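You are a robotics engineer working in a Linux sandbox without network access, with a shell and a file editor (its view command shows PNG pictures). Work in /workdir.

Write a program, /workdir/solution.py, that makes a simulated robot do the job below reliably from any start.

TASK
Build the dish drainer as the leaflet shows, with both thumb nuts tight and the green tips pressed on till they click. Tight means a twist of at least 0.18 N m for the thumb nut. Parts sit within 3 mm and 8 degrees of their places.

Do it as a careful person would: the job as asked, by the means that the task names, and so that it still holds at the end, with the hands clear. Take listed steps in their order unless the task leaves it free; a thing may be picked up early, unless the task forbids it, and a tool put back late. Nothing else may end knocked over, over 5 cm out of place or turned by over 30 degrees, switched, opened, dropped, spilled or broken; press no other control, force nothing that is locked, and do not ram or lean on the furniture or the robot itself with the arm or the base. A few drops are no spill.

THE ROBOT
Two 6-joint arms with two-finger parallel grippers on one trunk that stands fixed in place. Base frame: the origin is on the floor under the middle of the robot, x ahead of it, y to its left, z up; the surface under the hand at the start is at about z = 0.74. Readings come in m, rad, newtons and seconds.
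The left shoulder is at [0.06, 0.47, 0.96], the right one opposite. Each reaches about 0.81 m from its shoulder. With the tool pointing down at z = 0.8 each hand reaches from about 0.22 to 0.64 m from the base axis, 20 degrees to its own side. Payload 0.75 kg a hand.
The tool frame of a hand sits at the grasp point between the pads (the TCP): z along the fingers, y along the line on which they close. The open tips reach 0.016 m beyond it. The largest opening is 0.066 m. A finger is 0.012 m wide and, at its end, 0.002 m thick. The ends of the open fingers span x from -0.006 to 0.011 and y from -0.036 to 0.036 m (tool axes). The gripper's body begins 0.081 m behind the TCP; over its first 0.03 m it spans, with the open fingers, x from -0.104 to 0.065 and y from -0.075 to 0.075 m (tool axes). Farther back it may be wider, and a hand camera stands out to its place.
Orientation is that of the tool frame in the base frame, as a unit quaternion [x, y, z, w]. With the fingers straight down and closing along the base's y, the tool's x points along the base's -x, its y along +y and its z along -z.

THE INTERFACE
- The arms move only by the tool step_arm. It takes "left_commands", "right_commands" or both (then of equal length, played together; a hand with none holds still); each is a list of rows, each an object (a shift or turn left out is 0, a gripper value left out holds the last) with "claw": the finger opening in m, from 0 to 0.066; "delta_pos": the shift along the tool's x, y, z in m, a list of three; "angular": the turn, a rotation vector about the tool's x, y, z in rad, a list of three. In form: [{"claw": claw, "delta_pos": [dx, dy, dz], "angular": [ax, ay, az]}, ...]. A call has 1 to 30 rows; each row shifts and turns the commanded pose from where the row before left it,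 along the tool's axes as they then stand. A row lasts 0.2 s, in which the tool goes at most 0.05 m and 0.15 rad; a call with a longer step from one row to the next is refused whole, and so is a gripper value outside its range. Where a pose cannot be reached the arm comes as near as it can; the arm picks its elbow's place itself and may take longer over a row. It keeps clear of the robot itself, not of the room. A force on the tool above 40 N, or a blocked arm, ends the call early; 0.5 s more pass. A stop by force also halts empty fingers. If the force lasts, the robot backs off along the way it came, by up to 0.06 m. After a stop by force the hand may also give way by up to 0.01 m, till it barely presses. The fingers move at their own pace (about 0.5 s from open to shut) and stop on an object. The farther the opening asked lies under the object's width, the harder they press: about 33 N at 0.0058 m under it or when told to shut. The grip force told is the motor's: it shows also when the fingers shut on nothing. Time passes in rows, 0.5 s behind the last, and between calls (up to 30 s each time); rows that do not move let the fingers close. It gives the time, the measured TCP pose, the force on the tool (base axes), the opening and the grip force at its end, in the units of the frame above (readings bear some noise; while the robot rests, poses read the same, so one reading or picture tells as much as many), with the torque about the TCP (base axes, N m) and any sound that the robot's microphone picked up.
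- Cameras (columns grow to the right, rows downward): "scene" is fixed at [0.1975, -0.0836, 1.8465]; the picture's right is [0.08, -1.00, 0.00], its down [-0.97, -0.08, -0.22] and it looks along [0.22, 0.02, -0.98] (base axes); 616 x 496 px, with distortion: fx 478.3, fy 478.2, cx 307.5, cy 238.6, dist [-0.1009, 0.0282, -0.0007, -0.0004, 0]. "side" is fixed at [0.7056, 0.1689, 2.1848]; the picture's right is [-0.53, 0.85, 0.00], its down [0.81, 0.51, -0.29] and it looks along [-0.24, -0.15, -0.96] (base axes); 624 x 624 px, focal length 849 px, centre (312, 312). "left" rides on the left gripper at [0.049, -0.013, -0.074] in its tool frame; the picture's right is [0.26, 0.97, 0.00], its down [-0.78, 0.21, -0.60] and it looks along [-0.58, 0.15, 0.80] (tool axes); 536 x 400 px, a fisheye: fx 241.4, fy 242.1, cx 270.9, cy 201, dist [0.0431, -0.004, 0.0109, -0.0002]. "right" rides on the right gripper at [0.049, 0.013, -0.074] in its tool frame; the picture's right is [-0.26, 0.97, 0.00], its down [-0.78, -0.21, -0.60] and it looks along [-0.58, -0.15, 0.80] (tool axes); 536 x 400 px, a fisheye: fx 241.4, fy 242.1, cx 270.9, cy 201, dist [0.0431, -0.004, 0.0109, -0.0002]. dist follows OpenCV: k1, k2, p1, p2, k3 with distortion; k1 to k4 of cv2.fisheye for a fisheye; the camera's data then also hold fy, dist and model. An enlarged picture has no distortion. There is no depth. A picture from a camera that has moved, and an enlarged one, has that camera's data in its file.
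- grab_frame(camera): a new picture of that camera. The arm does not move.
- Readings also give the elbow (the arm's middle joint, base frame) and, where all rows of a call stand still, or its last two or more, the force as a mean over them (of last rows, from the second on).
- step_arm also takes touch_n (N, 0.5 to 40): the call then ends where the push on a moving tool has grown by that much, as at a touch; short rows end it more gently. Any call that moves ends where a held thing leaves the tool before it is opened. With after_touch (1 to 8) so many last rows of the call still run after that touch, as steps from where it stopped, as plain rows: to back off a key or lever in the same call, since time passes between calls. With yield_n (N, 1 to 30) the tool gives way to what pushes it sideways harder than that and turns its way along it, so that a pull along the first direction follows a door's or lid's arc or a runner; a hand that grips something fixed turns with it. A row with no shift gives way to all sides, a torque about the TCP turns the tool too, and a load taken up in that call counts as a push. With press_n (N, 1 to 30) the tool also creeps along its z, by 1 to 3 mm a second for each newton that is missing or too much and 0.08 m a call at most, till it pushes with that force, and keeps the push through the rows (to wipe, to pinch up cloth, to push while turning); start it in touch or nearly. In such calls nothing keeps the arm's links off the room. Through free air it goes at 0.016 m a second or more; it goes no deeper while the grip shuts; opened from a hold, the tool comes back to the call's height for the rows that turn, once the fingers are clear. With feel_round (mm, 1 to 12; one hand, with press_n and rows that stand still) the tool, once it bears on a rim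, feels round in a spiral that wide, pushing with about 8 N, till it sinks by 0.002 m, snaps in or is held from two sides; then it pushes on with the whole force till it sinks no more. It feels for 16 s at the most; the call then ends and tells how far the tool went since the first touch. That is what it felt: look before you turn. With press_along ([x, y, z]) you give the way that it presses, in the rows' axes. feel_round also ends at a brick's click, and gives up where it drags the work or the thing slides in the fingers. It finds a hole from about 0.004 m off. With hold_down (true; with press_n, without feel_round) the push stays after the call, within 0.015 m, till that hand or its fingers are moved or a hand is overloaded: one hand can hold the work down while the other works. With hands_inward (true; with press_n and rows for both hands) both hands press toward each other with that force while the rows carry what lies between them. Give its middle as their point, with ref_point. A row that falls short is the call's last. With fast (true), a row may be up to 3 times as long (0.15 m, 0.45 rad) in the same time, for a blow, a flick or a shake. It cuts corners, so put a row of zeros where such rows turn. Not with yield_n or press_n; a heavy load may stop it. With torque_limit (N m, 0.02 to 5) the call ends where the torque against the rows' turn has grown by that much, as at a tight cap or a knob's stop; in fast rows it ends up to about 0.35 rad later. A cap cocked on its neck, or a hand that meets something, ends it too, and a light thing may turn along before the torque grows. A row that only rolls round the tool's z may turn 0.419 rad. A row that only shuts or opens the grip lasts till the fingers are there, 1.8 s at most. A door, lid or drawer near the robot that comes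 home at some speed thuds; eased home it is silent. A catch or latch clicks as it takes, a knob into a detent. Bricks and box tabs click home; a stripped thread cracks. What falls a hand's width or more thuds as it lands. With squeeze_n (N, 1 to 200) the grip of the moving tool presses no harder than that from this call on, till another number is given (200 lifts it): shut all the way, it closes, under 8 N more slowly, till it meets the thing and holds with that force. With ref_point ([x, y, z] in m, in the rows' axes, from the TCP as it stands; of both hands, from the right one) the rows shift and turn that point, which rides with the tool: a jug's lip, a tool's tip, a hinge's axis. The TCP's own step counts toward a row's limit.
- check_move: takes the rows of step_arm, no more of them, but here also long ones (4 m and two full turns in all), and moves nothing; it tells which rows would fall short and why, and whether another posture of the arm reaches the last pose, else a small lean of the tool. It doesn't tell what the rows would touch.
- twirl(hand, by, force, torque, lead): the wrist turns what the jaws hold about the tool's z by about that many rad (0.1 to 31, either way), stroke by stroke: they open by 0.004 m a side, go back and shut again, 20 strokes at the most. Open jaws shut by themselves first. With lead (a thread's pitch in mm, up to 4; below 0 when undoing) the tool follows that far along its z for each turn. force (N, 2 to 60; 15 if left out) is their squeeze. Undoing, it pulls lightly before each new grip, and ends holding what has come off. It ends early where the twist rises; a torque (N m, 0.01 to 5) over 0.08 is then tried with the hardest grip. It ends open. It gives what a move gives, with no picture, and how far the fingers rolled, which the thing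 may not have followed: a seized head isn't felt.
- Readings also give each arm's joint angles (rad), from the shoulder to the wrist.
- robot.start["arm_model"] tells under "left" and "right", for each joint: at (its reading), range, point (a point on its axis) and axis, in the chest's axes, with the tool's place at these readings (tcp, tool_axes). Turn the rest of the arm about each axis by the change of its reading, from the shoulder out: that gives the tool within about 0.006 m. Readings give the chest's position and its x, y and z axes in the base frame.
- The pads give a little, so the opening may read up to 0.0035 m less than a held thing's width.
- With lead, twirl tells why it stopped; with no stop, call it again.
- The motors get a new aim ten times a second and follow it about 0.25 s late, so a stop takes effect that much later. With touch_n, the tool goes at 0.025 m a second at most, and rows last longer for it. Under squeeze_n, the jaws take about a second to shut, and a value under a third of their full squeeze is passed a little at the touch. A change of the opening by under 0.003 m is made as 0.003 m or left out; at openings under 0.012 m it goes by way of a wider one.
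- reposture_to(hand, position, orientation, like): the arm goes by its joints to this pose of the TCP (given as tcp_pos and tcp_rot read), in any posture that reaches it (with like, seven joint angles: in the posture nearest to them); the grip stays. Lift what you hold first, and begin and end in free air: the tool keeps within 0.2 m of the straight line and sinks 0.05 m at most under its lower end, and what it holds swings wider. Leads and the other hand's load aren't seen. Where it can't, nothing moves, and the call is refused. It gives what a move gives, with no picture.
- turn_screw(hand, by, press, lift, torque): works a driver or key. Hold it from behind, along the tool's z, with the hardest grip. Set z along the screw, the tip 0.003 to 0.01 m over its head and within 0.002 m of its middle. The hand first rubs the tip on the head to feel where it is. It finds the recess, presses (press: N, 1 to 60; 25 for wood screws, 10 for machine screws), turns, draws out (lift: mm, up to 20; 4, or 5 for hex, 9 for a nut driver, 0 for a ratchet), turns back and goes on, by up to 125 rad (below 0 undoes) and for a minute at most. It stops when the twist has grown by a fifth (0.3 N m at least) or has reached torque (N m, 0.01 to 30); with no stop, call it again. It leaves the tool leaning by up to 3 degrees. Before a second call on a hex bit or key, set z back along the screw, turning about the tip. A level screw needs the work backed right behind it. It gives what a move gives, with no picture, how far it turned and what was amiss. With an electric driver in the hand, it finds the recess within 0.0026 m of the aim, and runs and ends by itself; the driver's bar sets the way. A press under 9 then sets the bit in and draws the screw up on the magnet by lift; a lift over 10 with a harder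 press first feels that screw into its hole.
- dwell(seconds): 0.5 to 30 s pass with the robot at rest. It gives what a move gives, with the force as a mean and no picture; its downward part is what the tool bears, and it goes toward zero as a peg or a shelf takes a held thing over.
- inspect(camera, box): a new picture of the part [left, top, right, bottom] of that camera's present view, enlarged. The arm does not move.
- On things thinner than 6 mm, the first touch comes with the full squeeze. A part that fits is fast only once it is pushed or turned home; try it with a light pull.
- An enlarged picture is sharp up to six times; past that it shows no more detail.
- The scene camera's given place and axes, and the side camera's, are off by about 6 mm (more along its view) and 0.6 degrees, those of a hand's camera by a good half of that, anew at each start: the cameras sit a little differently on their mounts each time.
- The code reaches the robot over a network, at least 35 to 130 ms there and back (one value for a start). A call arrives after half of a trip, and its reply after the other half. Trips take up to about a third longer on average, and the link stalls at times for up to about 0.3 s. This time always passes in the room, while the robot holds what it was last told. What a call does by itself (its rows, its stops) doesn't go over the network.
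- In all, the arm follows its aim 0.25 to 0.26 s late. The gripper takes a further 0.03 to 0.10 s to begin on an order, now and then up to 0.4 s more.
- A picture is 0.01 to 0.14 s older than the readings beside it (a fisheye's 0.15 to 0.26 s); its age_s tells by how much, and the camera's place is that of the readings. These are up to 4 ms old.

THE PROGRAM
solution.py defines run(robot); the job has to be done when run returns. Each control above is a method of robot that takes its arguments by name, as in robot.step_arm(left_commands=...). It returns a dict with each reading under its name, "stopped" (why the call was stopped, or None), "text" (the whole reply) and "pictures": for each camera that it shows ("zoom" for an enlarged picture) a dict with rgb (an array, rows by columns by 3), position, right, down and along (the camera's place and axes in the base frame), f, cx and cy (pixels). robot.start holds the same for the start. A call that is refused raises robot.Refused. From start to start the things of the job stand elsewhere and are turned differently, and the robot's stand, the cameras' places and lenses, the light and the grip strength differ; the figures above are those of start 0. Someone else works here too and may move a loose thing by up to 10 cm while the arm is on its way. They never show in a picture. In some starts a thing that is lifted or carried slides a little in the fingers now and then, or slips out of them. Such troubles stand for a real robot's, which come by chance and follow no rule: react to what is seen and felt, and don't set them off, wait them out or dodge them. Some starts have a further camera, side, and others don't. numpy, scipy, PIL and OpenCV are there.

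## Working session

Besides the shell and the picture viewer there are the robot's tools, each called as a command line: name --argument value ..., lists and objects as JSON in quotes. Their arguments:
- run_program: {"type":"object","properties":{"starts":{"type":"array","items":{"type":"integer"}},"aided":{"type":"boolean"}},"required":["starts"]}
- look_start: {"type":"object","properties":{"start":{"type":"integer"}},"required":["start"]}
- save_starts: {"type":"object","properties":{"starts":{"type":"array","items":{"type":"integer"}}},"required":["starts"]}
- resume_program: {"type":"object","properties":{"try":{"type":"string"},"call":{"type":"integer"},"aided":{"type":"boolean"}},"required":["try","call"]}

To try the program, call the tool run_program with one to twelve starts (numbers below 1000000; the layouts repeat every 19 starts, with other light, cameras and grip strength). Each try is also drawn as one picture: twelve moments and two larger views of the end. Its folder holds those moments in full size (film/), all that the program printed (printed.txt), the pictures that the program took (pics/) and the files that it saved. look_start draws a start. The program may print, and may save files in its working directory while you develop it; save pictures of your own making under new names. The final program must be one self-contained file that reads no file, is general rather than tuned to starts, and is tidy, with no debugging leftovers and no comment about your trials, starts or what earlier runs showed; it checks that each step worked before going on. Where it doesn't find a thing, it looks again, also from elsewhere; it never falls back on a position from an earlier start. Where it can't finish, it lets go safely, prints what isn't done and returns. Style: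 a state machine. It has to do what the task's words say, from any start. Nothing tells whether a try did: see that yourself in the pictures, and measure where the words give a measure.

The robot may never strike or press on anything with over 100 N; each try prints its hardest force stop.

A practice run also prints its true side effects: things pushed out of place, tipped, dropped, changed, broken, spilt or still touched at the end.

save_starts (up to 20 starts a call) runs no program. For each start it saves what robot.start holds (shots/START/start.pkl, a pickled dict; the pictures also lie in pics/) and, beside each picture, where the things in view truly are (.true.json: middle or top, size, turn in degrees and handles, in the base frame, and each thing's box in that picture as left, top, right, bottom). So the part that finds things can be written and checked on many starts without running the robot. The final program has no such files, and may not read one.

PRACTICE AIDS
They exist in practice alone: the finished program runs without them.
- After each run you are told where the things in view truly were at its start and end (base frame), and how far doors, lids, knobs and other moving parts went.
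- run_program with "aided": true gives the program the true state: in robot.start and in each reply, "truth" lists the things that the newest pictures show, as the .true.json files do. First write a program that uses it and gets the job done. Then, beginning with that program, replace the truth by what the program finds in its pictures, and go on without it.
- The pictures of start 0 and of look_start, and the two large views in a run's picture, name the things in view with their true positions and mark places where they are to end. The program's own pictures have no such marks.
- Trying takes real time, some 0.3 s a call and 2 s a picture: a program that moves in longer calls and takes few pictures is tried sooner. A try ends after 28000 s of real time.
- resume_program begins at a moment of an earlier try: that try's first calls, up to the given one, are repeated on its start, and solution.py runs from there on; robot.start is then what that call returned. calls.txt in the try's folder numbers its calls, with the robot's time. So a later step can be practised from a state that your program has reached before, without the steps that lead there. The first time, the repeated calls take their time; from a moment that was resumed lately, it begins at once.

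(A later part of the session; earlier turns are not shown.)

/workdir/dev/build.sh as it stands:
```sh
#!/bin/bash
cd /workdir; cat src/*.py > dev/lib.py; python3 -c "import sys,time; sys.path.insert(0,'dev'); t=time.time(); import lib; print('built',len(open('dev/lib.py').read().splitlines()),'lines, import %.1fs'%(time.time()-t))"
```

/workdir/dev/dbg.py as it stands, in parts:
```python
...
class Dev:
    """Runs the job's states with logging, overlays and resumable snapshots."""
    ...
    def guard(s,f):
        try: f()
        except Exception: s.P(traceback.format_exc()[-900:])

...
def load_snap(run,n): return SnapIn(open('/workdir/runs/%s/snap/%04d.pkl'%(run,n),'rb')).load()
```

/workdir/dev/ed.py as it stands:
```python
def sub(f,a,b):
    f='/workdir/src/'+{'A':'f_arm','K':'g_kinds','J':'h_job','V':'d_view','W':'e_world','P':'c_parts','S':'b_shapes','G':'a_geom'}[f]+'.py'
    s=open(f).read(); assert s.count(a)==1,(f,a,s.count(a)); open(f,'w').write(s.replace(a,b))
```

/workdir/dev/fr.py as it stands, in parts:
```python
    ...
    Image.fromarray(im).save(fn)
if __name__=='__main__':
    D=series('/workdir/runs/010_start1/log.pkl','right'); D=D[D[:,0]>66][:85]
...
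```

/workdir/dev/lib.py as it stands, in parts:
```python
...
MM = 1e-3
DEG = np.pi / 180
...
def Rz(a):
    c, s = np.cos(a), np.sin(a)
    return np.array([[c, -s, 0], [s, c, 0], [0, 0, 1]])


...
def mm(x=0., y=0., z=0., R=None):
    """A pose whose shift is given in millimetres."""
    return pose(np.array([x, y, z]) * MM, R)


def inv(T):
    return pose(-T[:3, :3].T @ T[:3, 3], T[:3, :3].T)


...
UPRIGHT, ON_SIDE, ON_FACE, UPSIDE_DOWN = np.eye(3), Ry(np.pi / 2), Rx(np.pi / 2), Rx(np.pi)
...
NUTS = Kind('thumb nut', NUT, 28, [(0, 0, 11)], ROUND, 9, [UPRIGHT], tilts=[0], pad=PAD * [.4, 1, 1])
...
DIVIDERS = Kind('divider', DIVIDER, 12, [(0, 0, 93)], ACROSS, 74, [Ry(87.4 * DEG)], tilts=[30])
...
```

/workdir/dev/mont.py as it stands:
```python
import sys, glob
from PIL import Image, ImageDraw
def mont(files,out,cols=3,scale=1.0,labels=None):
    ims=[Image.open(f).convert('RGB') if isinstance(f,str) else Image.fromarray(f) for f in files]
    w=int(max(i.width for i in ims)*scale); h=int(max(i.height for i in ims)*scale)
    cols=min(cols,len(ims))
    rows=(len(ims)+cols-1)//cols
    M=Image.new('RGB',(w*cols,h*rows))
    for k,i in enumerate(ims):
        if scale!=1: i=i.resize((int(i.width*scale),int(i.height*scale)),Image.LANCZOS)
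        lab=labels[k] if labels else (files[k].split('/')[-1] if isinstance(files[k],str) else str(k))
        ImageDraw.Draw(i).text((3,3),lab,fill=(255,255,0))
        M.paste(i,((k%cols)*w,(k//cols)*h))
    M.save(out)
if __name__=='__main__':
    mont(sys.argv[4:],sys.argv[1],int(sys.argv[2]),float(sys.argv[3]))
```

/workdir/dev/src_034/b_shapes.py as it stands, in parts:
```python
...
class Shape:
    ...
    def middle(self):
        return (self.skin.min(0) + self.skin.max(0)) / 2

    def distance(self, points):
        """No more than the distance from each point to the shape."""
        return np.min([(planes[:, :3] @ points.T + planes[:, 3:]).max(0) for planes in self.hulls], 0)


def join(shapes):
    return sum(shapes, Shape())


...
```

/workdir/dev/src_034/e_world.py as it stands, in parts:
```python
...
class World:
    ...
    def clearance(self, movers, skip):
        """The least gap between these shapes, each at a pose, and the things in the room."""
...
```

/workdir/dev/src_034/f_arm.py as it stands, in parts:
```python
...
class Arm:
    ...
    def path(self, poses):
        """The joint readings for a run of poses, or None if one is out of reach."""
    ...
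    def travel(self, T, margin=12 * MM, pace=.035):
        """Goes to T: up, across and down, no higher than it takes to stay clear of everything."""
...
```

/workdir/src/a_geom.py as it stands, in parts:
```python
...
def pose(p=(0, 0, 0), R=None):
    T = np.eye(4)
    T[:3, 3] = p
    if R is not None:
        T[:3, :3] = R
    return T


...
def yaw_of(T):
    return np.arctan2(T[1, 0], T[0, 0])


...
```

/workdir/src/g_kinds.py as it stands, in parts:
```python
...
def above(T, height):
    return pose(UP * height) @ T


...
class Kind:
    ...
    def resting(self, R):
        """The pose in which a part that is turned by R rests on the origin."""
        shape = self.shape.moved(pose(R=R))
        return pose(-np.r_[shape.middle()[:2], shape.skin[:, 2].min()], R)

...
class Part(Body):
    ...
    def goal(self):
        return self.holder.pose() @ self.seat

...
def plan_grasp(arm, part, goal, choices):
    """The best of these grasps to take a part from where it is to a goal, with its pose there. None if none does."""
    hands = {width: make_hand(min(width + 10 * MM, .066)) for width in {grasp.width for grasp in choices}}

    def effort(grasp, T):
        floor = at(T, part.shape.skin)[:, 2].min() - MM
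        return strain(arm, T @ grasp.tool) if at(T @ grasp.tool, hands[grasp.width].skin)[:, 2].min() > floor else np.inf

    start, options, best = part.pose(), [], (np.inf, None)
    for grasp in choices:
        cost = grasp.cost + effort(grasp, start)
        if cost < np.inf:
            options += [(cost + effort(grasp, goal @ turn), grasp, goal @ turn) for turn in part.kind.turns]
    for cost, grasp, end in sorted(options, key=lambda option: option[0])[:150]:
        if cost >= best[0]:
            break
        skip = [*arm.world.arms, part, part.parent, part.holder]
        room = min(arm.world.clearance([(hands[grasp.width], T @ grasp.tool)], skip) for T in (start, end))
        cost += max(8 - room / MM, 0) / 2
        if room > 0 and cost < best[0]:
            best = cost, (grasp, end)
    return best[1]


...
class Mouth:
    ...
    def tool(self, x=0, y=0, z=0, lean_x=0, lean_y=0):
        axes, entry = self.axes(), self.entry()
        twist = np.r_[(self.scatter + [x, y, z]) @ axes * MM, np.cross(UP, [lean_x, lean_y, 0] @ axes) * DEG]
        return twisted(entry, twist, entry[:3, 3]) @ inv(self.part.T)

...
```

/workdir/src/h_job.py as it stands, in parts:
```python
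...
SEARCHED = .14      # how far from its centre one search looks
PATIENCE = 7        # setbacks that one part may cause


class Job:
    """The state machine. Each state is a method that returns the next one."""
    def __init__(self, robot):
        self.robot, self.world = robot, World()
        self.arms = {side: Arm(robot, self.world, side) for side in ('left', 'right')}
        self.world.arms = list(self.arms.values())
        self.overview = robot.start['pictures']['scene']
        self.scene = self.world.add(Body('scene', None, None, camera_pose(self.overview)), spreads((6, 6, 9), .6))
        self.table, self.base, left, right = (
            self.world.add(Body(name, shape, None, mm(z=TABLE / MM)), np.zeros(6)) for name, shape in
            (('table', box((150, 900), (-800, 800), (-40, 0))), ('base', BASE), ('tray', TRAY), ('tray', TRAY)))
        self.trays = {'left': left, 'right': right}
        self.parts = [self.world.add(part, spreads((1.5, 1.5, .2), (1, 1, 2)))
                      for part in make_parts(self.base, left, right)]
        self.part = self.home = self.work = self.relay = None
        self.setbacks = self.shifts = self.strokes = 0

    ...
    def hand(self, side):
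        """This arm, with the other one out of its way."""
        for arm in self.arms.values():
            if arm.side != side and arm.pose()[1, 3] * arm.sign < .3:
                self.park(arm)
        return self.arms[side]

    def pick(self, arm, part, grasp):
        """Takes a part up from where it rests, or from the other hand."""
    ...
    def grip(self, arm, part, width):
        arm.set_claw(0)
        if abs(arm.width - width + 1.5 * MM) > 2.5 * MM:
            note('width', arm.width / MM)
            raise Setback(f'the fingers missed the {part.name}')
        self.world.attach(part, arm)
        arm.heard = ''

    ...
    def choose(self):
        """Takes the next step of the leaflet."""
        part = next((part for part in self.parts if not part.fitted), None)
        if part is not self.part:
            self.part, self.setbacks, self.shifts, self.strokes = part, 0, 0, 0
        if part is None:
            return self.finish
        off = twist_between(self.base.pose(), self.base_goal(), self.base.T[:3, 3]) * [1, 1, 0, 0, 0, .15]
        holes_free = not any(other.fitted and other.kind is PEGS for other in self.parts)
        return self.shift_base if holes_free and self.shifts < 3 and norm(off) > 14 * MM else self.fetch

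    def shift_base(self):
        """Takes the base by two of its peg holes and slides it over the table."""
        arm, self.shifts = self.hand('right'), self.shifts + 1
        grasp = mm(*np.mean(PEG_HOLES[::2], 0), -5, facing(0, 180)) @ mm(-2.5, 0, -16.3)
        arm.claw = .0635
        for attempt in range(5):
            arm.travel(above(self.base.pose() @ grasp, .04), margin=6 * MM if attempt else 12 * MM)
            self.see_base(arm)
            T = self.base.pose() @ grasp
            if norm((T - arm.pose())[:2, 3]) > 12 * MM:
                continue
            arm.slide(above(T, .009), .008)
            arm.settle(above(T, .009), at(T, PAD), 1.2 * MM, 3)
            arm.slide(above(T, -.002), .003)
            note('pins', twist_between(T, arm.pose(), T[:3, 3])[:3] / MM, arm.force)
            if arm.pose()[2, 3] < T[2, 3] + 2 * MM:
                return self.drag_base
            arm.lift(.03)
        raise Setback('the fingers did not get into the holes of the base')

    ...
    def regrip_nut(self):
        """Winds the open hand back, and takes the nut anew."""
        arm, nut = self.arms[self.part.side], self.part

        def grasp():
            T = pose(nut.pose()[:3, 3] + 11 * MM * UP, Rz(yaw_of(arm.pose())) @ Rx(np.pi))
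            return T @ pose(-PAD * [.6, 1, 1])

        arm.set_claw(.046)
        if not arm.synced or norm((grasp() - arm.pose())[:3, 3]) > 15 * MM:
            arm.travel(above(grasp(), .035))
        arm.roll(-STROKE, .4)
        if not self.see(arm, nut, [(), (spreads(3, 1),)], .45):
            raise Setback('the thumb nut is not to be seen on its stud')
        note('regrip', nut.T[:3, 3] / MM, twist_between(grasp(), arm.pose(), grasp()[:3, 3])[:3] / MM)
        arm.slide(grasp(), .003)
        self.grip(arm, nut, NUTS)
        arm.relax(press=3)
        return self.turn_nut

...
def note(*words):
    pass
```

```bash
cd /workdir; diff dev/src_034/h_job.py src/h_job.py; cat /tmp/h.py
```

```text
132,137c132,137
<     def pick(self, arm, part, grasp, kind):
<         """Takes a part up, with the tool at this pose in the part's frame."""
<         note('grasp', grasp[:3, 3] / MM, np.arccos(-grasp[2, 2]) / DEG)
<         arm.claw = min(kind.width + 14 * MM, .066)
<         top = at(part.pose(), part.shape.skin)[:, 2].max() - (part.pose() @ grasp)[2, 3]
<         arm.travel(above(part.pose() @ grasp, top + .03))
---
>     def pick(self, arm, part, grasp):
>         """Takes a part up from where it rests, or from the other hand."""
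>         note('grasp', arm.side, grasp.tool[:3, 3] / MM, np.arccos(-grasp.tool[2, 2]) / DEG, grasp.width / MM)
>         arm.claw = min(grasp.width + 14 * MM, .066)
>         top = at(part.pose(), part.shape.skin)[:, 2].max() - (part.pose() @ grasp.tool)[2, 3]
>         arm.travel(above(part.pose() @ grasp.tool, top + .03))
140,143c140,144
<         arm.slide(above(part.pose() @ grasp, top + .021), .005)
<         arm.slide(part.pose() @ grasp, .006)
<         note('at', twist_between(part.pose() @ grasp, arm.pose(), arm.pose()[:3, 3]) * [1e3, 1e3, 1e3, 57, 57, 57])
<         if (arm.pose() - part.pose() @ grasp)[2, 3] > 5 * MM:
---
>         T, giver = part.pose() @ grasp.tool, part.parent
>         arm.slide(above(T, top + .021), .005)
>         arm.slide(T, .006)
>         note('at', twist_between(T, arm.pose(), arm.pose()[:3, 3]) * [1e3, 1e3, 1e3, 57, 57, 57])
>         if arm.pose()[2, 3] > T[2, 3] + 5 * MM:
145d145
<         giver = part.parent
148c148
<         self.grip(arm, part, kind)
---
>         self.grip(arm, part, grasp.width)
155c155,156
<         self.world.loosen(part, spreads((.7, 1.5, .7), (kind.swing, kind.swing, 2)), arm.pose() @ pose(PAD))
---
>         swing = part.kind.swing
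>         self.world.loosen(part, spreads((.7, 1.5, .7), (swing, swing, 2)), arm.pose() @ pose(PAD))
158c159
<         note('held', twist_between(inv(grasp), part.T, PAD) * [1e3, 1e3, 1e3, 57, 57, 57], arm.width / MM, arm.grip)
---
>         note('held', twist_between(inv(grasp.tool), part.T, PAD) * [1e3, 1e3, 1e3, 57, 57, 57], arm.width / MM, arm.grip)
160c161,170
<     def grip(self, arm, part, kind):
---
>     def pick_to_fit(self):
>         """Takes the part with the hand that fits it, if a grasp serves for that."""
>         part, self.relay = self.part, None
>         plan = plan_grasp(self.arms[part.side], part, part.goal(), part.kind.fitting)
>         if plan:
>             part.seat = inv(part.holder.pose()) @ plan[1]
>             self.pick(self.arms[part.side] if part.parent in self.world.arms else self.hand(part.side), part, plan[0])
>         return plan is not None
> 
>     def grip(self, arm, part, width):
162c172,173
<         if abs(arm.width - kind.width + 1.5 * MM) > 2.5 * MM:
---
>         if abs(arm.width - width + 1.5 * MM) > 2.5 * MM:
>             note('width', arm.width / MM)
301c312
<         """Takes the part with the hand that fits it or, if that cannot, with the other one."""
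---
>         """Takes the part to fit it or, if that cannot be done from where it is, to bring it to where it can."""
303,306c314
<         plan = plan_grasp(self.arms[part.side], part, part.goal(), part.kind)
<         if plan:
<             part.seat = inv(part.holder.pose()) @ plan[1]
<             self.pick(self.hand(part.side), part, plan[0], part.kind)
---
>         if self.pick_to_fit():
308,319c316,325
<         arm = self.hand('left' if part.side == 'right' else 'right')
<         if part.kind is DIVIDERS:
<             goal, kind = mm(310, 10, 820), DIVIDER_PLATES
<         else:
<             spots = (self.base.pose() @ mm(u, -40) for u in range(-100, 100, 5))
<             goal, kind = min(spots, key=lambda T: abs(T[1, 3])), part.kind
<         plan = plan_grasp(arm, part, goal, kind)
<         if not plan:
<             raise Setback(f'no hand has a way to hold the {part.name}')
<         self.relay = plan[1]
<         self.pick(arm, part, plan[0], kind)
<         return self.carry
---
>         self.detours += 1
>         for support, goal, choices in self.relays() if self.detours < 9 else ():
>             for side in sorted(self.arms, key=lambda side: side == part.side):
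>                 plan = plan_grasp(self.arms[side], part, goal, choices)
>                 if plan:
>                     self.relay = support, inv(support.pose()) @ plan[1]
>                     note('relay', side, support.name, plan[1][:3, 3] / MM, plan[1][:3, 2])
>                     self.pick(self.hand(side), part, plan[0])
>                     return self.carry
>         raise Setback(f'no hand has a way to hold the {part.name}')
323,324c329,330
<         if part.parent.side != part.side:
<             return self.hand_over if part.kind is DIVIDERS else self.stand
---
>         if self.relay:
>             return self.hand_over if self.relay[0] is self.scene else self.set_down
327,330c333,336
<     def stand(self):
<         """Stands a part on the base, where both hands reach it."""
<         part, arm, spot = self.part, self.part.parent, inv(self.base.pose()) @ self.relay
<         arm.travel(above(self.relay, .02) @ inv(part.T))
---
>     def set_down(self):
>         """Sets a part down, to be taken anew."""
>         part, arm, (support, spot) = self.part, self.part.parent, self.relay
>         arm.travel(above(support.pose() @ spot, .02) @ inv(part.T))
332c338,339
<         self.see_base(arm, view)
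---
>         if support is not self.table:
>             self.see_board(arm, support, view)
334,336c341,343
<         arm.slide(above(self.base.pose() @ spot, -.002) @ inv(part.T), .003)
<         note('set', twist_between(spot, inv(self.base.pose()) @ part.pose(), spot[:3, 3]) * [1e3, 1e3, 1e3, 57, 57, 57])
<         self.release(arm, part, self.base, spot, spreads((2, 2, .2), (.2, .2, 3)))
---
>         arm.slide(above(support.pose() @ spot, -.002) @ inv(part.T), .003)
>         note('set', twist_between(spot, inv(support.pose()) @ part.pose(), spot[:3, 3]) * [1e3, 1e3, 1e3, 57, 57, 57])
>         self.release(arm, part, support, spot, spreads((2, 2, .2), (.2, .2, 3)))
341,342c348,349
<         part, giver, arm = self.part, self.part.parent, self.arms[self.part.side]
<         giver.travel(above(self.relay, .02) @ inv(part.T))
---
>         part, giver, relay = self.part, self.part.parent, self.relay
>         giver.travel(self.scene.pose() @ relay[1] @ inv(part.T))
344,348c351,352
<         plan = plan_grasp(arm, part, part.goal(), part.kind)
<         if not plan:
<             raise Setback(f'the {arm.side} hand has no way to take the {part.name}')
<         part.seat = inv(part.holder.pose()) @ plan[1]
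<         self.pick(arm, part, plan[0], part.kind)
---
>         if not self.pick_to_fit():
>             raise Setback(f'the {part.side} hand has no way to take the {part.name}')
import sys; sys.path.insert(0,'/workdir/dev')
from dbg import *
import glob,collections
S=collections.defaultdict(list)
for f in sorted(glob.glob('/workdir/runs/03[34]_start*/out.txt')):
    run=f.split('/')[-2]; seen=set()
    for a in [l.split() for l in open(f) if '== call' in l]:
        if a[4]=='fetch' and a[5] in('divider','rail','post','thumb','cup'):
            j,_=load_snap(run,int(a[3])); p=j.part
            if p.kind is DIVIDERS: arm,goal,kind=j.arms['left'],mm(310,10,820),DIVIDER_PLATES
            else: arm,goal,kind=j.arms[p.side],p.goal(),p.kind
            plan=plan_grasp(arm,p,goal,kind)
            if not plan: S[p.name+p.side[0]+' none'].append(0); continue
            g,e=plan; T=e@g; hand=make_hand(min(kind.width+10*MM,.066)); skip=[*arm.world.arms,p,p.holder]
            S[p.name+p.side[0]].append((np.arccos(-g[2,2])/DEG,norm(T[:3,3]-T[:3,2]*HAND-arm.shoulder)/MM,arm.world.clearance([(hand,p.pose()@g)],skip)/MM))
for k,v in S.items():
    v=np.array(v); print(k,len(v),v.min(0),np.median(v,0),v.max(0))
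```

```bash
cd /workdir; cat > /tmp/e1.py <<'EOF'
import sys; sys.path.insert(0,'/workdir/dev')
from ed import sub
sub('J',"self.setbacks = self.shifts = self.strokes = 0","self.setbacks = self.detours = self.strokes = 0")
sub('J',"self.part, self.setbacks, self.shifts, self.strokes = part, 0, 0, 0","self.part, self.setbacks, self.detours, self.strokes = part, 0, 0, 0")
sub('J',"holes_free and self.shifts < 3","holes_free and self.detours < 3")
sub('J',"arm, self.shifts = self.hand('right'), self.shifts + 1","arm, self.detours = self.hand('right'), self.detours + 1")
sub('J',"self.grip(arm, nut, NUTS)","self.grip(arm, nut, NUTS.fitting[0].width)")
sub('J',"""PATIENCE = 7        # setbacks that one part may cause
""","""PATIENCE = 7        # setbacks that one part may cause

Relay = collections.namedtuple('Relay', 'support T handed')
""")
sub('J','''    def pick(self, arm, part, grasp):
        """Takes a part up from where it rests, or from the other hand."""''','''    def pick(self, arm, part, grasp, relay=None):
        """Takes a part up from where it rests or from the other hand, bound for its seat or for a relay."""''')
sub('J','''        self.grip(arm, part, grasp.width)
        if giver in''','''        self.grip(arm, part, grasp.width)
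        self.relay = relay
        if giver in''')
sub('J','''        part, self.relay = self.part, None
        plan = plan_grasp(self.arms[part.side], part, part.goal(), part.kind.fitting)
        if plan:
            part.seat = inv(part.holder.pose()) @ plan[1]
            self.pick(self.arms[part.side] if part.parent in self.world.arms else self.hand(part.side), part, plan[0])
        return plan is not None
''','''        part, arm = self.part, self.arms[self.part.side]
        grasp, end = plan_grasp(arm, part, part.goal(), part.kind.fitting)
        if grasp:
            part.seat = inv(part.holder.pose()) @ end
            self.pick(arm if part.parent in self.world.arms else self.hand(part.side), part, grasp)
        return grasp is not None

    def relays(self):
        """Where the part might be put so that it can be taken better, each with the grasps that may get it there."""
        part, kind = self.part, self.part.kind
        if kind is DIVIDERS and part.pose()[2, 2] > .9:
            yield Relay(self.table, mm(310, 10, 100), True), BY_THE_PLATE
            return
        shared = min((self.base.pose() @ mm(u, -40) for u in range(-100, 100, 5)), key=lambda T: abs(T[1, 3]))
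        here = np.r_[part.middle()[:2], part.parent.pose()[2, 3]]
        for rest in kind.rests[:2]:
            for support, place in (self.base, shared[:3, 3]), (part.parent, here):
                x, y, _ = self.arms[part.side].shoulder - place
                for yaw in [yaw_of(shared)] if rest is UPRIGHT else np.arctan2(y, x) + np.array([-.6, .6]):
                    T = pose(place, Rz(yaw)) @ kind.resting(rest)
                    if self.world.clearance([(part.shape, above(T, 3 * MM))], [part, *self.world.arms]) > 2 * MM:
                        yield Relay(support, inv(support.pose()) @ T, False), kind.moving
''')
sub('J','''        for support, goal, choices in self.relays() if self.detours < 9 else ():
            for side in sorted(self.arms, key=lambda side: side == part.side):
                plan = plan_grasp(self.arms[side], part, goal, choices)
                if plan:
                    self.relay = support, inv(support.pose()) @ plan[1]
                    note('relay', side, support.name, plan[1][:3, 3] / MM, plan[1][:3, 2])
                    self.pick(self.hand(side), part, plan[0])
                    return self.carry
''','''        for relay, choices in self.relays() if self.detours < 9 else ():
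            for side in sorted(self.arms, key=lambda side: side == part.side):
                grasp, end = plan_grasp(self.arms[side], part, relay.support.pose() @ relay.T, choices)
                if grasp:
                    note('relay', side, relay.support.name, end[:3, 3] / MM, end[:3, 2])
                    self.pick(self.hand(side), part, grasp, relay._replace(T=inv(relay.support.pose()) @ end))
                    return self.carry
''')
sub('J',"return self.hand_over if self.relay[0] is self.scene else self.set_down","return self.hand_over if self.relay.handed else self.set_down")
sub('J',"part, arm, (support, spot) = self.part, self.part.parent, self.relay","part, arm, (support, spot, _) = self.part, self.part.parent, self.relay")
sub('J','''        part, giver, relay = self.part, self.part.parent, self.relay
        giver.travel(self.scene.pose() @ relay[1] @ inv(part.T))
''','''        part, giver = self.part, self.part.parent
        giver.travel(self.relay.support.pose() @ self.relay.T @ inv(part.T))
''')
sub('K','''with its pose there. None if none does."""''','''if any does, with its pose there."""''')
sub('K',"start, options, best = part.pose(), [], (np.inf, None)","start, options, best = part.pose(), [], (np.inf, None, None)")
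sub('K',"""            best = cost, (grasp, end)
    return best[1]""","""            best = cost, grasp, end
    return best[1:]""")
EOF
python3 /tmp/e1.py; dev/build.sh; ls runs | tail -30; grep "== call" runs/034_start22/out.txt 2>/dev/null | head -60 | tr '\n' ';'; ls runs | grep 033
```

```text
built 1747 lines, import 0.7s
032_start13
032_start14
032_start15
032_start16
032_start18
032_start5
033_start19
033_start20
033_start21
033_start22
033_start26
033_start27
033_start29
033_start30
033_start31
033_start33
033_start36
033_start37
034_start23
034_start24
034_start25
034_start27
034_start28
034_start29
034_start32
034_start33
034_start34
034_start35
034_start38
034_start39
033_start19
033_start20
033_start21
033_start22
033_start26
033_start27
033_start29
033_start30
033_start31
033_start33
033_start36
033_start37
```

```bash
cd /workdir; cat > dev/pl.py <<'EOF'
import sys; sys.path.insert(0,'/workdir/dev')
from dbg import *
import glob,collections,time
def chainplan(j):
    """Simulates fetch without the robot. Returns the steps."""
    p=j.part; out=[]
    for k in range(5):
        g,e=plan_grasp(j.arms[p.side],p,p.goal(),p.kind.fitting)
        if g: return out+['fit%d'%round(np.arccos(-g.tool[2,2])/DEG)],True
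        if p.parent in j.world.arms: return out+['handfail'],False
        done=False
        for relay,ch in j.relays():
            for side in sorted(j.arms,key=lambda s:s==p.side):
                g,e=plan_grasp(j.arms[side],p,relay.support.pose()@relay.T,ch)
                if g:
                    out.append('%s%d>%s%s'%(side[0],round(np.arccos(-g.tool[2,2])/DEG),relay.support.name[:2],'^' if e[2,2]>.9 else '_'))
                    p.parent,p.T=relay.support,inv(relay.support.pose())@e; done=True; break
            if done: break
        if not done: return out+['none'],False
    return out+['loop'],False
def snaps(pattern,names=None):
    for f in sorted(glob.glob('/workdir/runs/%s/out.txt'%pattern)):
        run=f.split('/')[-2]
        for a in [l.split() for l in open(f) if '== call' in l]:
            if a[4]=='fetch' and (names is None or a[5] in names): yield run,int(a[3])
if __name__=='__main__':
    S=collections.defaultdict(collections.Counter); TT=collections.defaultdict(list)
    for run,n in snaps(sys.argv[1]):
        j,_=load_snap(run,n); p=j.part; t=time.time(); k=j.parts.index(p); par=p.parent.name
        steps,ok=chainplan(j); S[(k,p.name,par)][' '.join(steps)]+=1; TT[(k,p.name,par)].append(time.time()-t)
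    for k in sorted(S): print(k,dict(S[k]),'%.1fs'%max(TT[k]))
EOF
time python3 dev/pl.py '033_start*'
```

```text
(0, 'post', 'base') {'fit0': 11, 'fit5': 1} 0.1s
(0, 'post', 'tray') {'r0>ba^ fit0': 11, 'r0>ba^ fit5': 1} 0.3s
(1, 'post', 'tray') {'fit5': 1, 'fit0': 10, 'fit10': 1} 0.1s
(2, 'rail', 'tray') {'fit20': 6, 'fit15': 5, 'fit5': 1} 0.0s
(3, 'thumb nut', 'base') {'fit0': 12} 0.7s
(3, 'thumb nut', 'table') {'fit0': 1} 0.6s
(3, 'thumb nut', 'tray') {'r0>ba^ fit0': 12} 1.6s
(4, 'thumb nut', 'tray') {'fit0': 12} 0.8s
(5, 'cup', 'base') {'fit5': 10} 0.0s
(5, 'cup', 'tray') {'l0>ba^ fit5': 11} 0.0s
(6, 'divider', 'tray') {'l62>ta^ fit30': 10} 0.0s
(7, 'hoop', 'tray') {'fit0': 8, 'fit20': 1} 0.0s
(8, 'hoop', 'tray') {'fit0': 8, 'fit5': 1} 0.0s
(9, 'hoop', 'tray') {'fit0': 8, 'fit5': 1} 0.0s
(10, 'hoop', 'tray') {'fit0': 8, 'fit5': 1} 0.0s
(11, 'hoop', 'tray') {'fit0': 9} 0.0s
(12, 'peg', 'tray') {'fit10': 2, 'fit0': 7} 1.6s
(13, 'peg', 'base') {'fit0': 1} 1.5s
(13, 'peg', 'tray') {'fit0': 9} 1.7s
(14, 'peg', 'tray') {'fit0': 9} 1.7s
(15, 'peg', 'tray') {'fit0': 9} 1.7s
(16, 'tip', 'tray') {'fit5': 3, 'fit0': 6} 0.9s
(17, 'tip', 'tray') {'fit0': 9} 1.0s
(18, 'tip', 'tray') {'fit0': 9} 1.0s
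(19, 'tip', 'tray') {'fit0': 9} 1.0s
real	2m8.900s
user	2m8.222s
sys	0m0.165s
```

```bash
cd /workdir; cat > dev/pl2.py <<'EOF'
import sys; sys.path.insert(0,'/workdir/dev')
from pl import *
rng=np.random.default_rng(int(sys.argv[3]) if len(sys.argv)>3 else 0)
names=sys.argv[1].split(','); N=int(sys.argv[2])
for name in names:
    L=list(snaps('033_start*',[name])); C=collections.Counter(); tmax=0; bad=[]
    for k in range(N):
        run,n=L[rng.integers(len(L))]; j,_=load_snap(run,n); p=j.part
        for tr in range(200):
            a,b=p.middle(),p.goal()[:3,3]; c=a+(b-a)*rng.uniform(0,1)+rng.normal(size=3)*.03
            rests=[r for r in p.kind.rests if r is not UPRIGHT] or p.kind.rests
            R=Rz(rng.uniform(0,6.28))@rests[rng.integers(len(rests))]
            sup=j.table
            for board in (j.base,*j.trays.values()):
                if board.shape.distance(at(inv(board.pose()),np.array([[c[0],c[1],.75]])))[0]<0: sup=board
            T=pose((c[0],c[1],sup.pose()[2,3]))@p.kind.resting(R)
            if j.world.clearance([(p.shape,above(T,.001))],[p,*j.world.arms])>0: break
        p.parent,p.T=sup,inv(sup.pose())@T; t=time.time()
        steps,ok=chainplan(j); tmax=max(tmax,time.time()-t); C[(ok,' '.join(steps))]+=1
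        if not ok: bad.append((sup.name,(c[:2]*1e3).round().astype(int).tolist(),int(np.arctan2(R[1,2],R[0,2])/DEG),int(R[2,2]),int(abs(R[2,1]))))
    print(name,'ok %d/%d'%(sum(v for k,v in C.items() if k[0]),N),'tmax %.0f'%tmax)
    for k,v in C.most_common(12): print('   ',v,k[1])
    print('   bad',bad[:8])
EOF
(time python3 dev/pl2.py peg,post,cup,rail 14 > /tmp/a.txt 2>&1) 2>/dev/null & (time python3 dev/pl2.py tip,thumb,hoop,divider 14 > /tmp/b.txt 2>&1); wait; cat /tmp/a.txt /tmp/b.txt
```

```text
peg ok 11/14 tmax 4
    3 none
    2 r90>ba^ fit0
    2 r90>ba_ l55>ba^ fit0
    2 r45>ba^ fit0
    1 r65>ta^ fit0
    1 r90>ba_ r55>ba^ fit0
    1 r90>ba_ l55>ba^ fit10
    1 r65>ba^ fit0
    1 r55>tr^ fit0
   bad [('base', [430, -177], -21, 0, 0), ('base', [458, -157], 23, 0, 0), ('base', [435, -251], -14, 0, 0)]
post ok 13/14 tmax 0
    3 r55>ba^ fit0
    3 l90>ba^ fit0
    1 none
    1 r90>ba^ fit5
    1 r75>ba^ fit0
    1 r65>ba^ fit0
    1 l75>ba^ fit0
    1 r90>ba^ fit0
    1 l55>ba^ fit5
    1 l55>ba^ fit0
   bad [('table', [526, -301], -176, 0, 0)]
cup ok 7/14 tmax 0
    7 none
    2 r45>ba^ fit5
    1 l90>ba^ fit5
    1 fit40
    1 l120>ba_ l35>ba^ fit5
    1 r65>ba^ fit5
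    1 r75>ba^ fit5
   bad [('base', [415, 23], 33, 0, 1), ('base', [348, -177], -89, 0, 1), ('table', [508, 18], -109, 0, 1), ('base', [408, 115], -103, 0, 0), ('base', [415, -20], 26, 0, 1), ('base', [417, 14], -58, 0, 1), ('tray', [542, 359], -96, 0, 1)]
rail ok 13/14 tmax 0
    8 fit20
    3 fit25
    1 none
    1 fit0
    1 fit5
   bad [('tray', [408, -257], 0, 1, 0)]
tip ok 6/14 tmax 8
    6 none
    2 r45>tr^ fit0
    2 r55>tr^ fit5
    1 r45>ba^ fit10
    1 r45>tr^ fit5
    1 r55>ba^ none
    1 r90>ba_ r75>ba_ r75>ba_ r75>ba_ r75>ba_ loop
   bad [('base', [430, -108], -1, 0, 0), ('table', [408, -205], 82, 0, 0), ('tray', [390, -324], -151, 0, 0), ('base', [398, -105], 149, 0, 0), ('base', [360, -104], -26, 0, 0), ('base', [323, -6], -15, 0, 0), ('base', [457, -76], 83, 0, 0), ('table', [395, -177], -25, 0, 0)]
thumb ok 3/14 tmax 1
    11 none
    2 r55>ba^ fit0
    1 l45>ba^ fit0
   bad [('base', [456, 78], -12, 0, 0), ('base', [307, 8], -110, -1, 0), ('base', [429, 83], -132, -1, 0), ('base', [421, -153], -133, -1, 0), ('base', [430, 81], -140, -1, 0), ('base', [418, -77], 98, -1, 0), ('base', [433, -150], 49, -1, 0), ('base', [476, 83], 169, 0, 0)]
hoop ok 10/14 tmax 0
    5 fit45
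    2 none
    2 fit55
    1 r55>ba_ fit45
    1 l75>ba_ fit45
    1 r90>ba_ r90>ba_ r90>ba_ r90>ba_ r90>ba_ loop
    1 l45>ba_ fit45
    1 l90>tr_ l75>tr_ l75>tr_ l75>tr_ l75>tr_ loop
   bad [('base', [379, 58], -13, 0, 0), ('base', [317, 26], -31, 0, 0), ('base', [325, 0], 63, 0, 0), ('tray', [457, 276], 85, 0, 0)]
divider ok 6/14 tmax 0
    8 none
    2 l90>ba_ fit45
    2 l75>ba_ fit45
    1 l55>ba_ fit45
    1 fit45
   bad [('table', [560, 84], -58, 0, 0), ('tray', [612, 223], -22, 0, 0), ('base', [417, 73], -40, 0, 0), ('tray', [486, 172], -86, 0, 0), ('base', [435, 46], -44, 0, 0), ('base', [451, 35], -66, 0, 0), ('base', [419, 32], -5, 0, 0), ('table', [556, 78], 4, 0, 0)]
real	0m36.598s
user	0m36.234s
sys	0m0.060s
```

```bash
cd /workdir; grep -h -E "TEXT" runs/0[23]*_start*/out.txt | sed 's/^[0-9]* *//; s/[0-9.]\+/N/g' | cut -c1-170 | sort | uniq -c | sort -rn | head -30; grep -l -i -E "left the (tool|fingers)|slip" runs/*/out.txt | head -30
```

```text
    108 TEXT step_arm ['stopped in row N (right hand): the torque grew by the amount asked; the commanded pose is now the measured one']
     85 TEXT step_arm ['heard: snap']
     82 TEXT step_arm ['stopped in row N (left hand): the torque grew by the amount asked; the commanded pose is now the measured one']
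      2 TEXT step_arm ['stopped in row N (left hand): the held thing left the tool; the commanded pose is now the measured one']
      2 TEXT step_arm ['heard: snap'] ['heard', 'stops so far']
      1 TEXT step_arm ['stopped in row N (right hand): the held thing left the tool; the commanded pose is now the measured one']
      1 TEXT step_arm ['stopped in row N (right hand): the arm was blocked; the commanded pose is now the measured one']
runs/024_start0/out.txt
runs/031_start14/out.txt
runs/033_start19/out.txt
runs/033_start21/out.txt
```

```bash
cd /workdir; grep -H "SETBACK" runs/03*_start*/out.txt | cut -c6-170
```

```text
031_start1/out.txt:192 SETBACK check the base is not to be seen
031_start1/out.txt:252 SETBACK lower_in the rail did not find its seat
031_start1/out.txt:295 SETBACK lower_in the rail did not find its seat
031_start1/out.txt:338 SETBACK lower_in the rail did not find its seat
031_start1/out.txt:381 SETBACK lower_in the rail did not find its seat
031_start1/out.txt:424 SETBACK lower_in the rail did not find its seat
031_start1/out.txt:467 SETBACK lower_in the rail did not find its seat
031_start1/out.txt:510 SETBACK lower_in the rail did not find its seat
031_start11/out.txt:121 SETBACK lean_in the seat of the post lies beyond the hand
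031_start11/out.txt:135 SETBACK lean_in the seat of the post lies beyond the hand
031_start11/out.txt:487 SETBACK regrip_nut the thumb nut is not to be seen on its stud
031_start11/out.txt:504 SETBACK regrip_nut the thumb nut is not to be seen on its stud
031_start11/out.txt:522 SETBACK regrip_nut the thumb nut is not to be seen on its stud
031_start11/out.txt:539 SETBACK regrip_nut the thumb nut is not to be seen on its stud
031_start11/out.txt:556 SETBACK regrip_nut the thumb nut is not to be seen on its stud
031_start11/out.txt:633 SETBACK regrip_nut the thumb nut is not to be seen on its stud
031_start12/out.txt:188 SETBACK lower_in a pose lies beyond the right hand
031_start12/out.txt:195 SETBACK lower_in a pose lies beyond the right hand
031_start12/out.txt:202 SETBACK lower_in a pose lies beyond the right hand
031_start12/out.txt:208 SETBACK lower_in a pose lies beyond the right hand
031_start12/out.txt:310 SETBACK start_nut the thumb nut did not find its stud
031_start12/out.txt:386 SETBACK regrip_nut the thumb nut is not to be seen on its stud
031_start12/out.txt:402 SETBACK regrip_nut the thumb nut is not to be seen on its stud
031_start14/out.txt:377 SETBACK regrip_nut the fingers missed the thumb nut
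031_start14/out.txt:465 SETBACK start_nut the thumb nut did not find its stud
031_start14/out.txt:876 SETBACK fetch stopped in row 9 (left hand): the held thing left the tool; the commanded pose is now the measured one
031_start14/out.txt:1011 SETBACK search the hoop is nowhere to be seen
031_start15/out.txt:891 SETBACK lean_in the hoop did not find its hole
031_start15/out.txt:1096 SETBACK lean_in the hoop did not find its hole
031_start16/out.txt:1142 SETBACK fetch the tip is not where it was
031_start17/out.txt:183 SETBACK lean_in the post did not find its hole
031_start17/out.txt:284 SETBACK lean_in the post did not find its hole
031_start17/out.txt:384 SETBACK lean_in the post did not find its hole
031_start17/out.txt:485 SETBACK lean_in the post did not find its hole
031_start17/out.txt:500 SETBACK lean_in the seat of the post lies beyond the hand
031_start17/out.txt:577 SETBACK lean_in the seat of the post lies beyond the hand
031_start17/out.txt:584 SETBACK lean_in the base is not to be seen
031_start17/out.txt:590 SETBACK lean_in the base is not to be seen
031_start18/out.txt:796 SETBACK lean_in the hoop did not find its hole
031_start18/out.txt:899 SETBACK lean_in the hoop did not find its hole
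031_start18/out.txt:1002 SETBACK lean_in the hoop did not find its hole
031_start18/out.txt:1104 SETBACK lean_in the hoop did not find its hole
031_start18/out.txt:1206 SETBACK lean_in the hoop did not find its hole
031_start5/out.txt:449 SETBACK start_nut the thumb nut did not find its stud
031_start5/out.txt:869 SETBACK lean_in the hoop did not find its hole
033_start19/out.txt:572 SETBACK fetch stopped in row 9 (left hand): the held thing left the tool; the commanded pose is now the measured one
033_start21/out.txt:239 SETBACK stand stopped in row 24 (right hand): the held thing left the tool; the commanded pose is now the measured one
033_start27/out.txt:561 SETBACK check the thumb nut is 6.2 mm and 4 degrees off its place
033_start27/out.txt:596 SETBACK check the thumb nut is 10.1 mm and 3 degrees off its place
033_start27/out.txt:631 SETBACK check the thumb nut is 9.1 mm and 3 degrees off its place
033_start27/out.txt:667 SETBACK check the thumb nut is 11.0 mm and 2 degrees off its place
033_start27/out.txt:704 SETBACK check the thumb nut is 7.4 mm and 4 degrees off its place
033_start27/out.txt:739 SETBACK check the thumb nut is 9.2 mm and 5 degrees off its place
033_start27/out.txt:775 SETBACK check the thumb nut is 8.4 mm and 3 degrees off its place
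033_start27/out.txt:812 SETBACK check the thumb nut is 5.6 mm and 1 degrees off its place
033_start29/out.txt:576 SETBACK check the thumb nut is 6.3 mm and 1 degrees off its place
033_start29/out.txt:607 SETBACK check the thumb nut is 6.5 mm and 1 degrees off its place
033_start29/out.txt:641 SETBACK check the thumb nut is 11.9 mm and 5 degrees off its place
033_start29/out.txt:676 SETBACK check the thumb nut is 12.1 mm and 6 degrees off its place
033_start29/out.txt:710 SETBACK check the thumb nut is 10.8 mm and 3 degrees off its place
033_start29/out.txt:744 SETBACK check the thumb nut is 9.2 mm and 1 degrees off its place
033_start29/out.txt:779 SETBACK check the thumb nut is 11.0 mm and 5 degrees off its place
033_start29/out.txt:813 SETBACK check the thumb nut is 14.2 mm and 1 degrees off its place
033_start33/out.txt:766 SETBACK push_home the divider does not go home
033_start33/out.txt:803 SETBACK check the divider is not to be seen in its place
033_start33/out.txt:955 SETBACK search the divider is nowhere to be seen
033_start37/out.txt:261 SETBACK fetch the thumb nut is not where it was
033_start37/out.txt:567 SETBACK check the thumb nut is 4.8 mm and 0 degrees off its place
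033_start37/out.txt:1056 SETBACK check the base is not to be seen
034_start23/out.txt:231 SETBACK fetch the thumb nut is not where it was
034_start23/out.txt:682 SETBACK fetch the fingers missed the divider
034_start25/out.txt:750 SETBACK push_home the divider does not go home
034_start25/out.txt:784 SETBACK push_home the divider does not go home
034_start28/out.txt:618 SETBACK fetch the fingers missed the cup
034_start32/out.txt:238 SETBACK lower_in the rail did not find its seat
034_start32/out.txt:259 SETBACK lower_in a pose lies beyond the right hand
034_start32/out.txt:274 SETBACK lower_in a pose lies beyond the right hand
034_start32/out.txt:280 SETBACK lower_in a pose lies beyond the right hand
034_start32/out.txt:287 SETBACK lower_in a pose lies beyond the right hand
034_start33/out.txt:235 SETBACK fetch the thumb nut is not where it was
034_start34/out.txt:658 SETBACK fetch the fingers missed the divider
```

```bash
cd /workdir; cat > solution.py <<'EOF'
import sys; sys.path.insert(0,'/workdir/dev')
from dbg import *
def run(robot):
    d=Dev(robot); d.guard(d.go)
EOF
cp -r src dev/src_035; grep -B6 -A3 "left the tool" runs/024_start0/out.txt | cut -c1-150 | head -30
```

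```text
309 shut [-3.98  1.96 -6.17] q5 -2.703 lag 3.2 w 27.4 g 33 [0.1, -0.12, -0.07] [-5.3 -4.1 -0.1] ["right joints allow a turn about the tool's z of: [5.
313 turn [-6.6  -2.85 -6.58] q5 2.683 lag 17.1 w 26.3 g 29 [-0.24, -0.06, 0.09] [0.8 0.3 0.6] ["right joints allow a turn about the tool's z of: [0.34
313   see 006 r thumb nut OK sh 0.62 n 31 d [-0.7 -2.9 -1.3] [-4.6  0.5  1. ]
313 nut [-4.06 -3.26 -6.62]
318 back [-2.08 -0.02 -5.91] q5 -2.696 lag -3.8 w 42.5 g 0 [-0.08, 0.09, -0.02] [1.2 1.  0.6] ["right joints allow a turn about the tool's z of: [5.76
319 shut [-1.93 -0.09 -5.95] q5 -2.702 lag 1.6 w 28.1 g 33 [0.03, -0.05, -0.05] [-2.3 -1.2 -0.2] ["right joints allow a turn about the tool's z of: [5
322 STOP stopped in row 13 (right hand): the held thing left the tool; the commanded pose is now the measured one
322 turn [-6.56 -6.26 -7.19] q5 2.189 lag 0.0 w 0.0 g 26 [-0.2, 0.05, 0.02] [ 1.2 -0.3  0.1] ["right joints allow a turn about the tool's z of: [0.873
322   see 007 r thumb nut NO sh 0.11 n 11 d [0.3 1.4 0.4] [-0.4  0.1 -0. ]
322   see 008 r thumb nut NO sh 0.18 n 8 d [0.5 2.2 0.5] [-7.   1.5  1.2]
322 nut [-6.56 -6.26 -7.19]
327 back [-7.68 -5.27 -7.6 ] q5 -2.695 lag -5.1 w 42.1 g 0 [-0.04, 0.01, 0.02] [-0.6 -0.3  0.2] ["right joints allow a turn about the tool's z of: [5.
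329 shut [-7.51 -5.55 -7.31] q5 -2.701 lag 1.3 w 24.5 g 33 [-0.19, -0.06, 0.02] [-0.9 -0.5 -0.4] ["right joints allow a turn about the tool's z of: [5
330 STOP stopped in row 4 (right hand): the held thing left the tool; the commanded pose is now the measured one
330 turn [-9.21 -9.12 -7.05] q5 -1.279 lag 0.0 w 0.0 g 25 [-0.03, -0.01, -0.05] [ 0.7  0.2 -0.8] ["right joints allow a turn about the tool's z of: [4
330   see 009 r thumb nut NO sh 0.06 n 14 d [-0.1 -0.2 -0.1] [ 0.8 -0.2 -0.2]
330   see 010 r thumb nut NO none
330 nut [-9.21 -9.12 -7.05]
```

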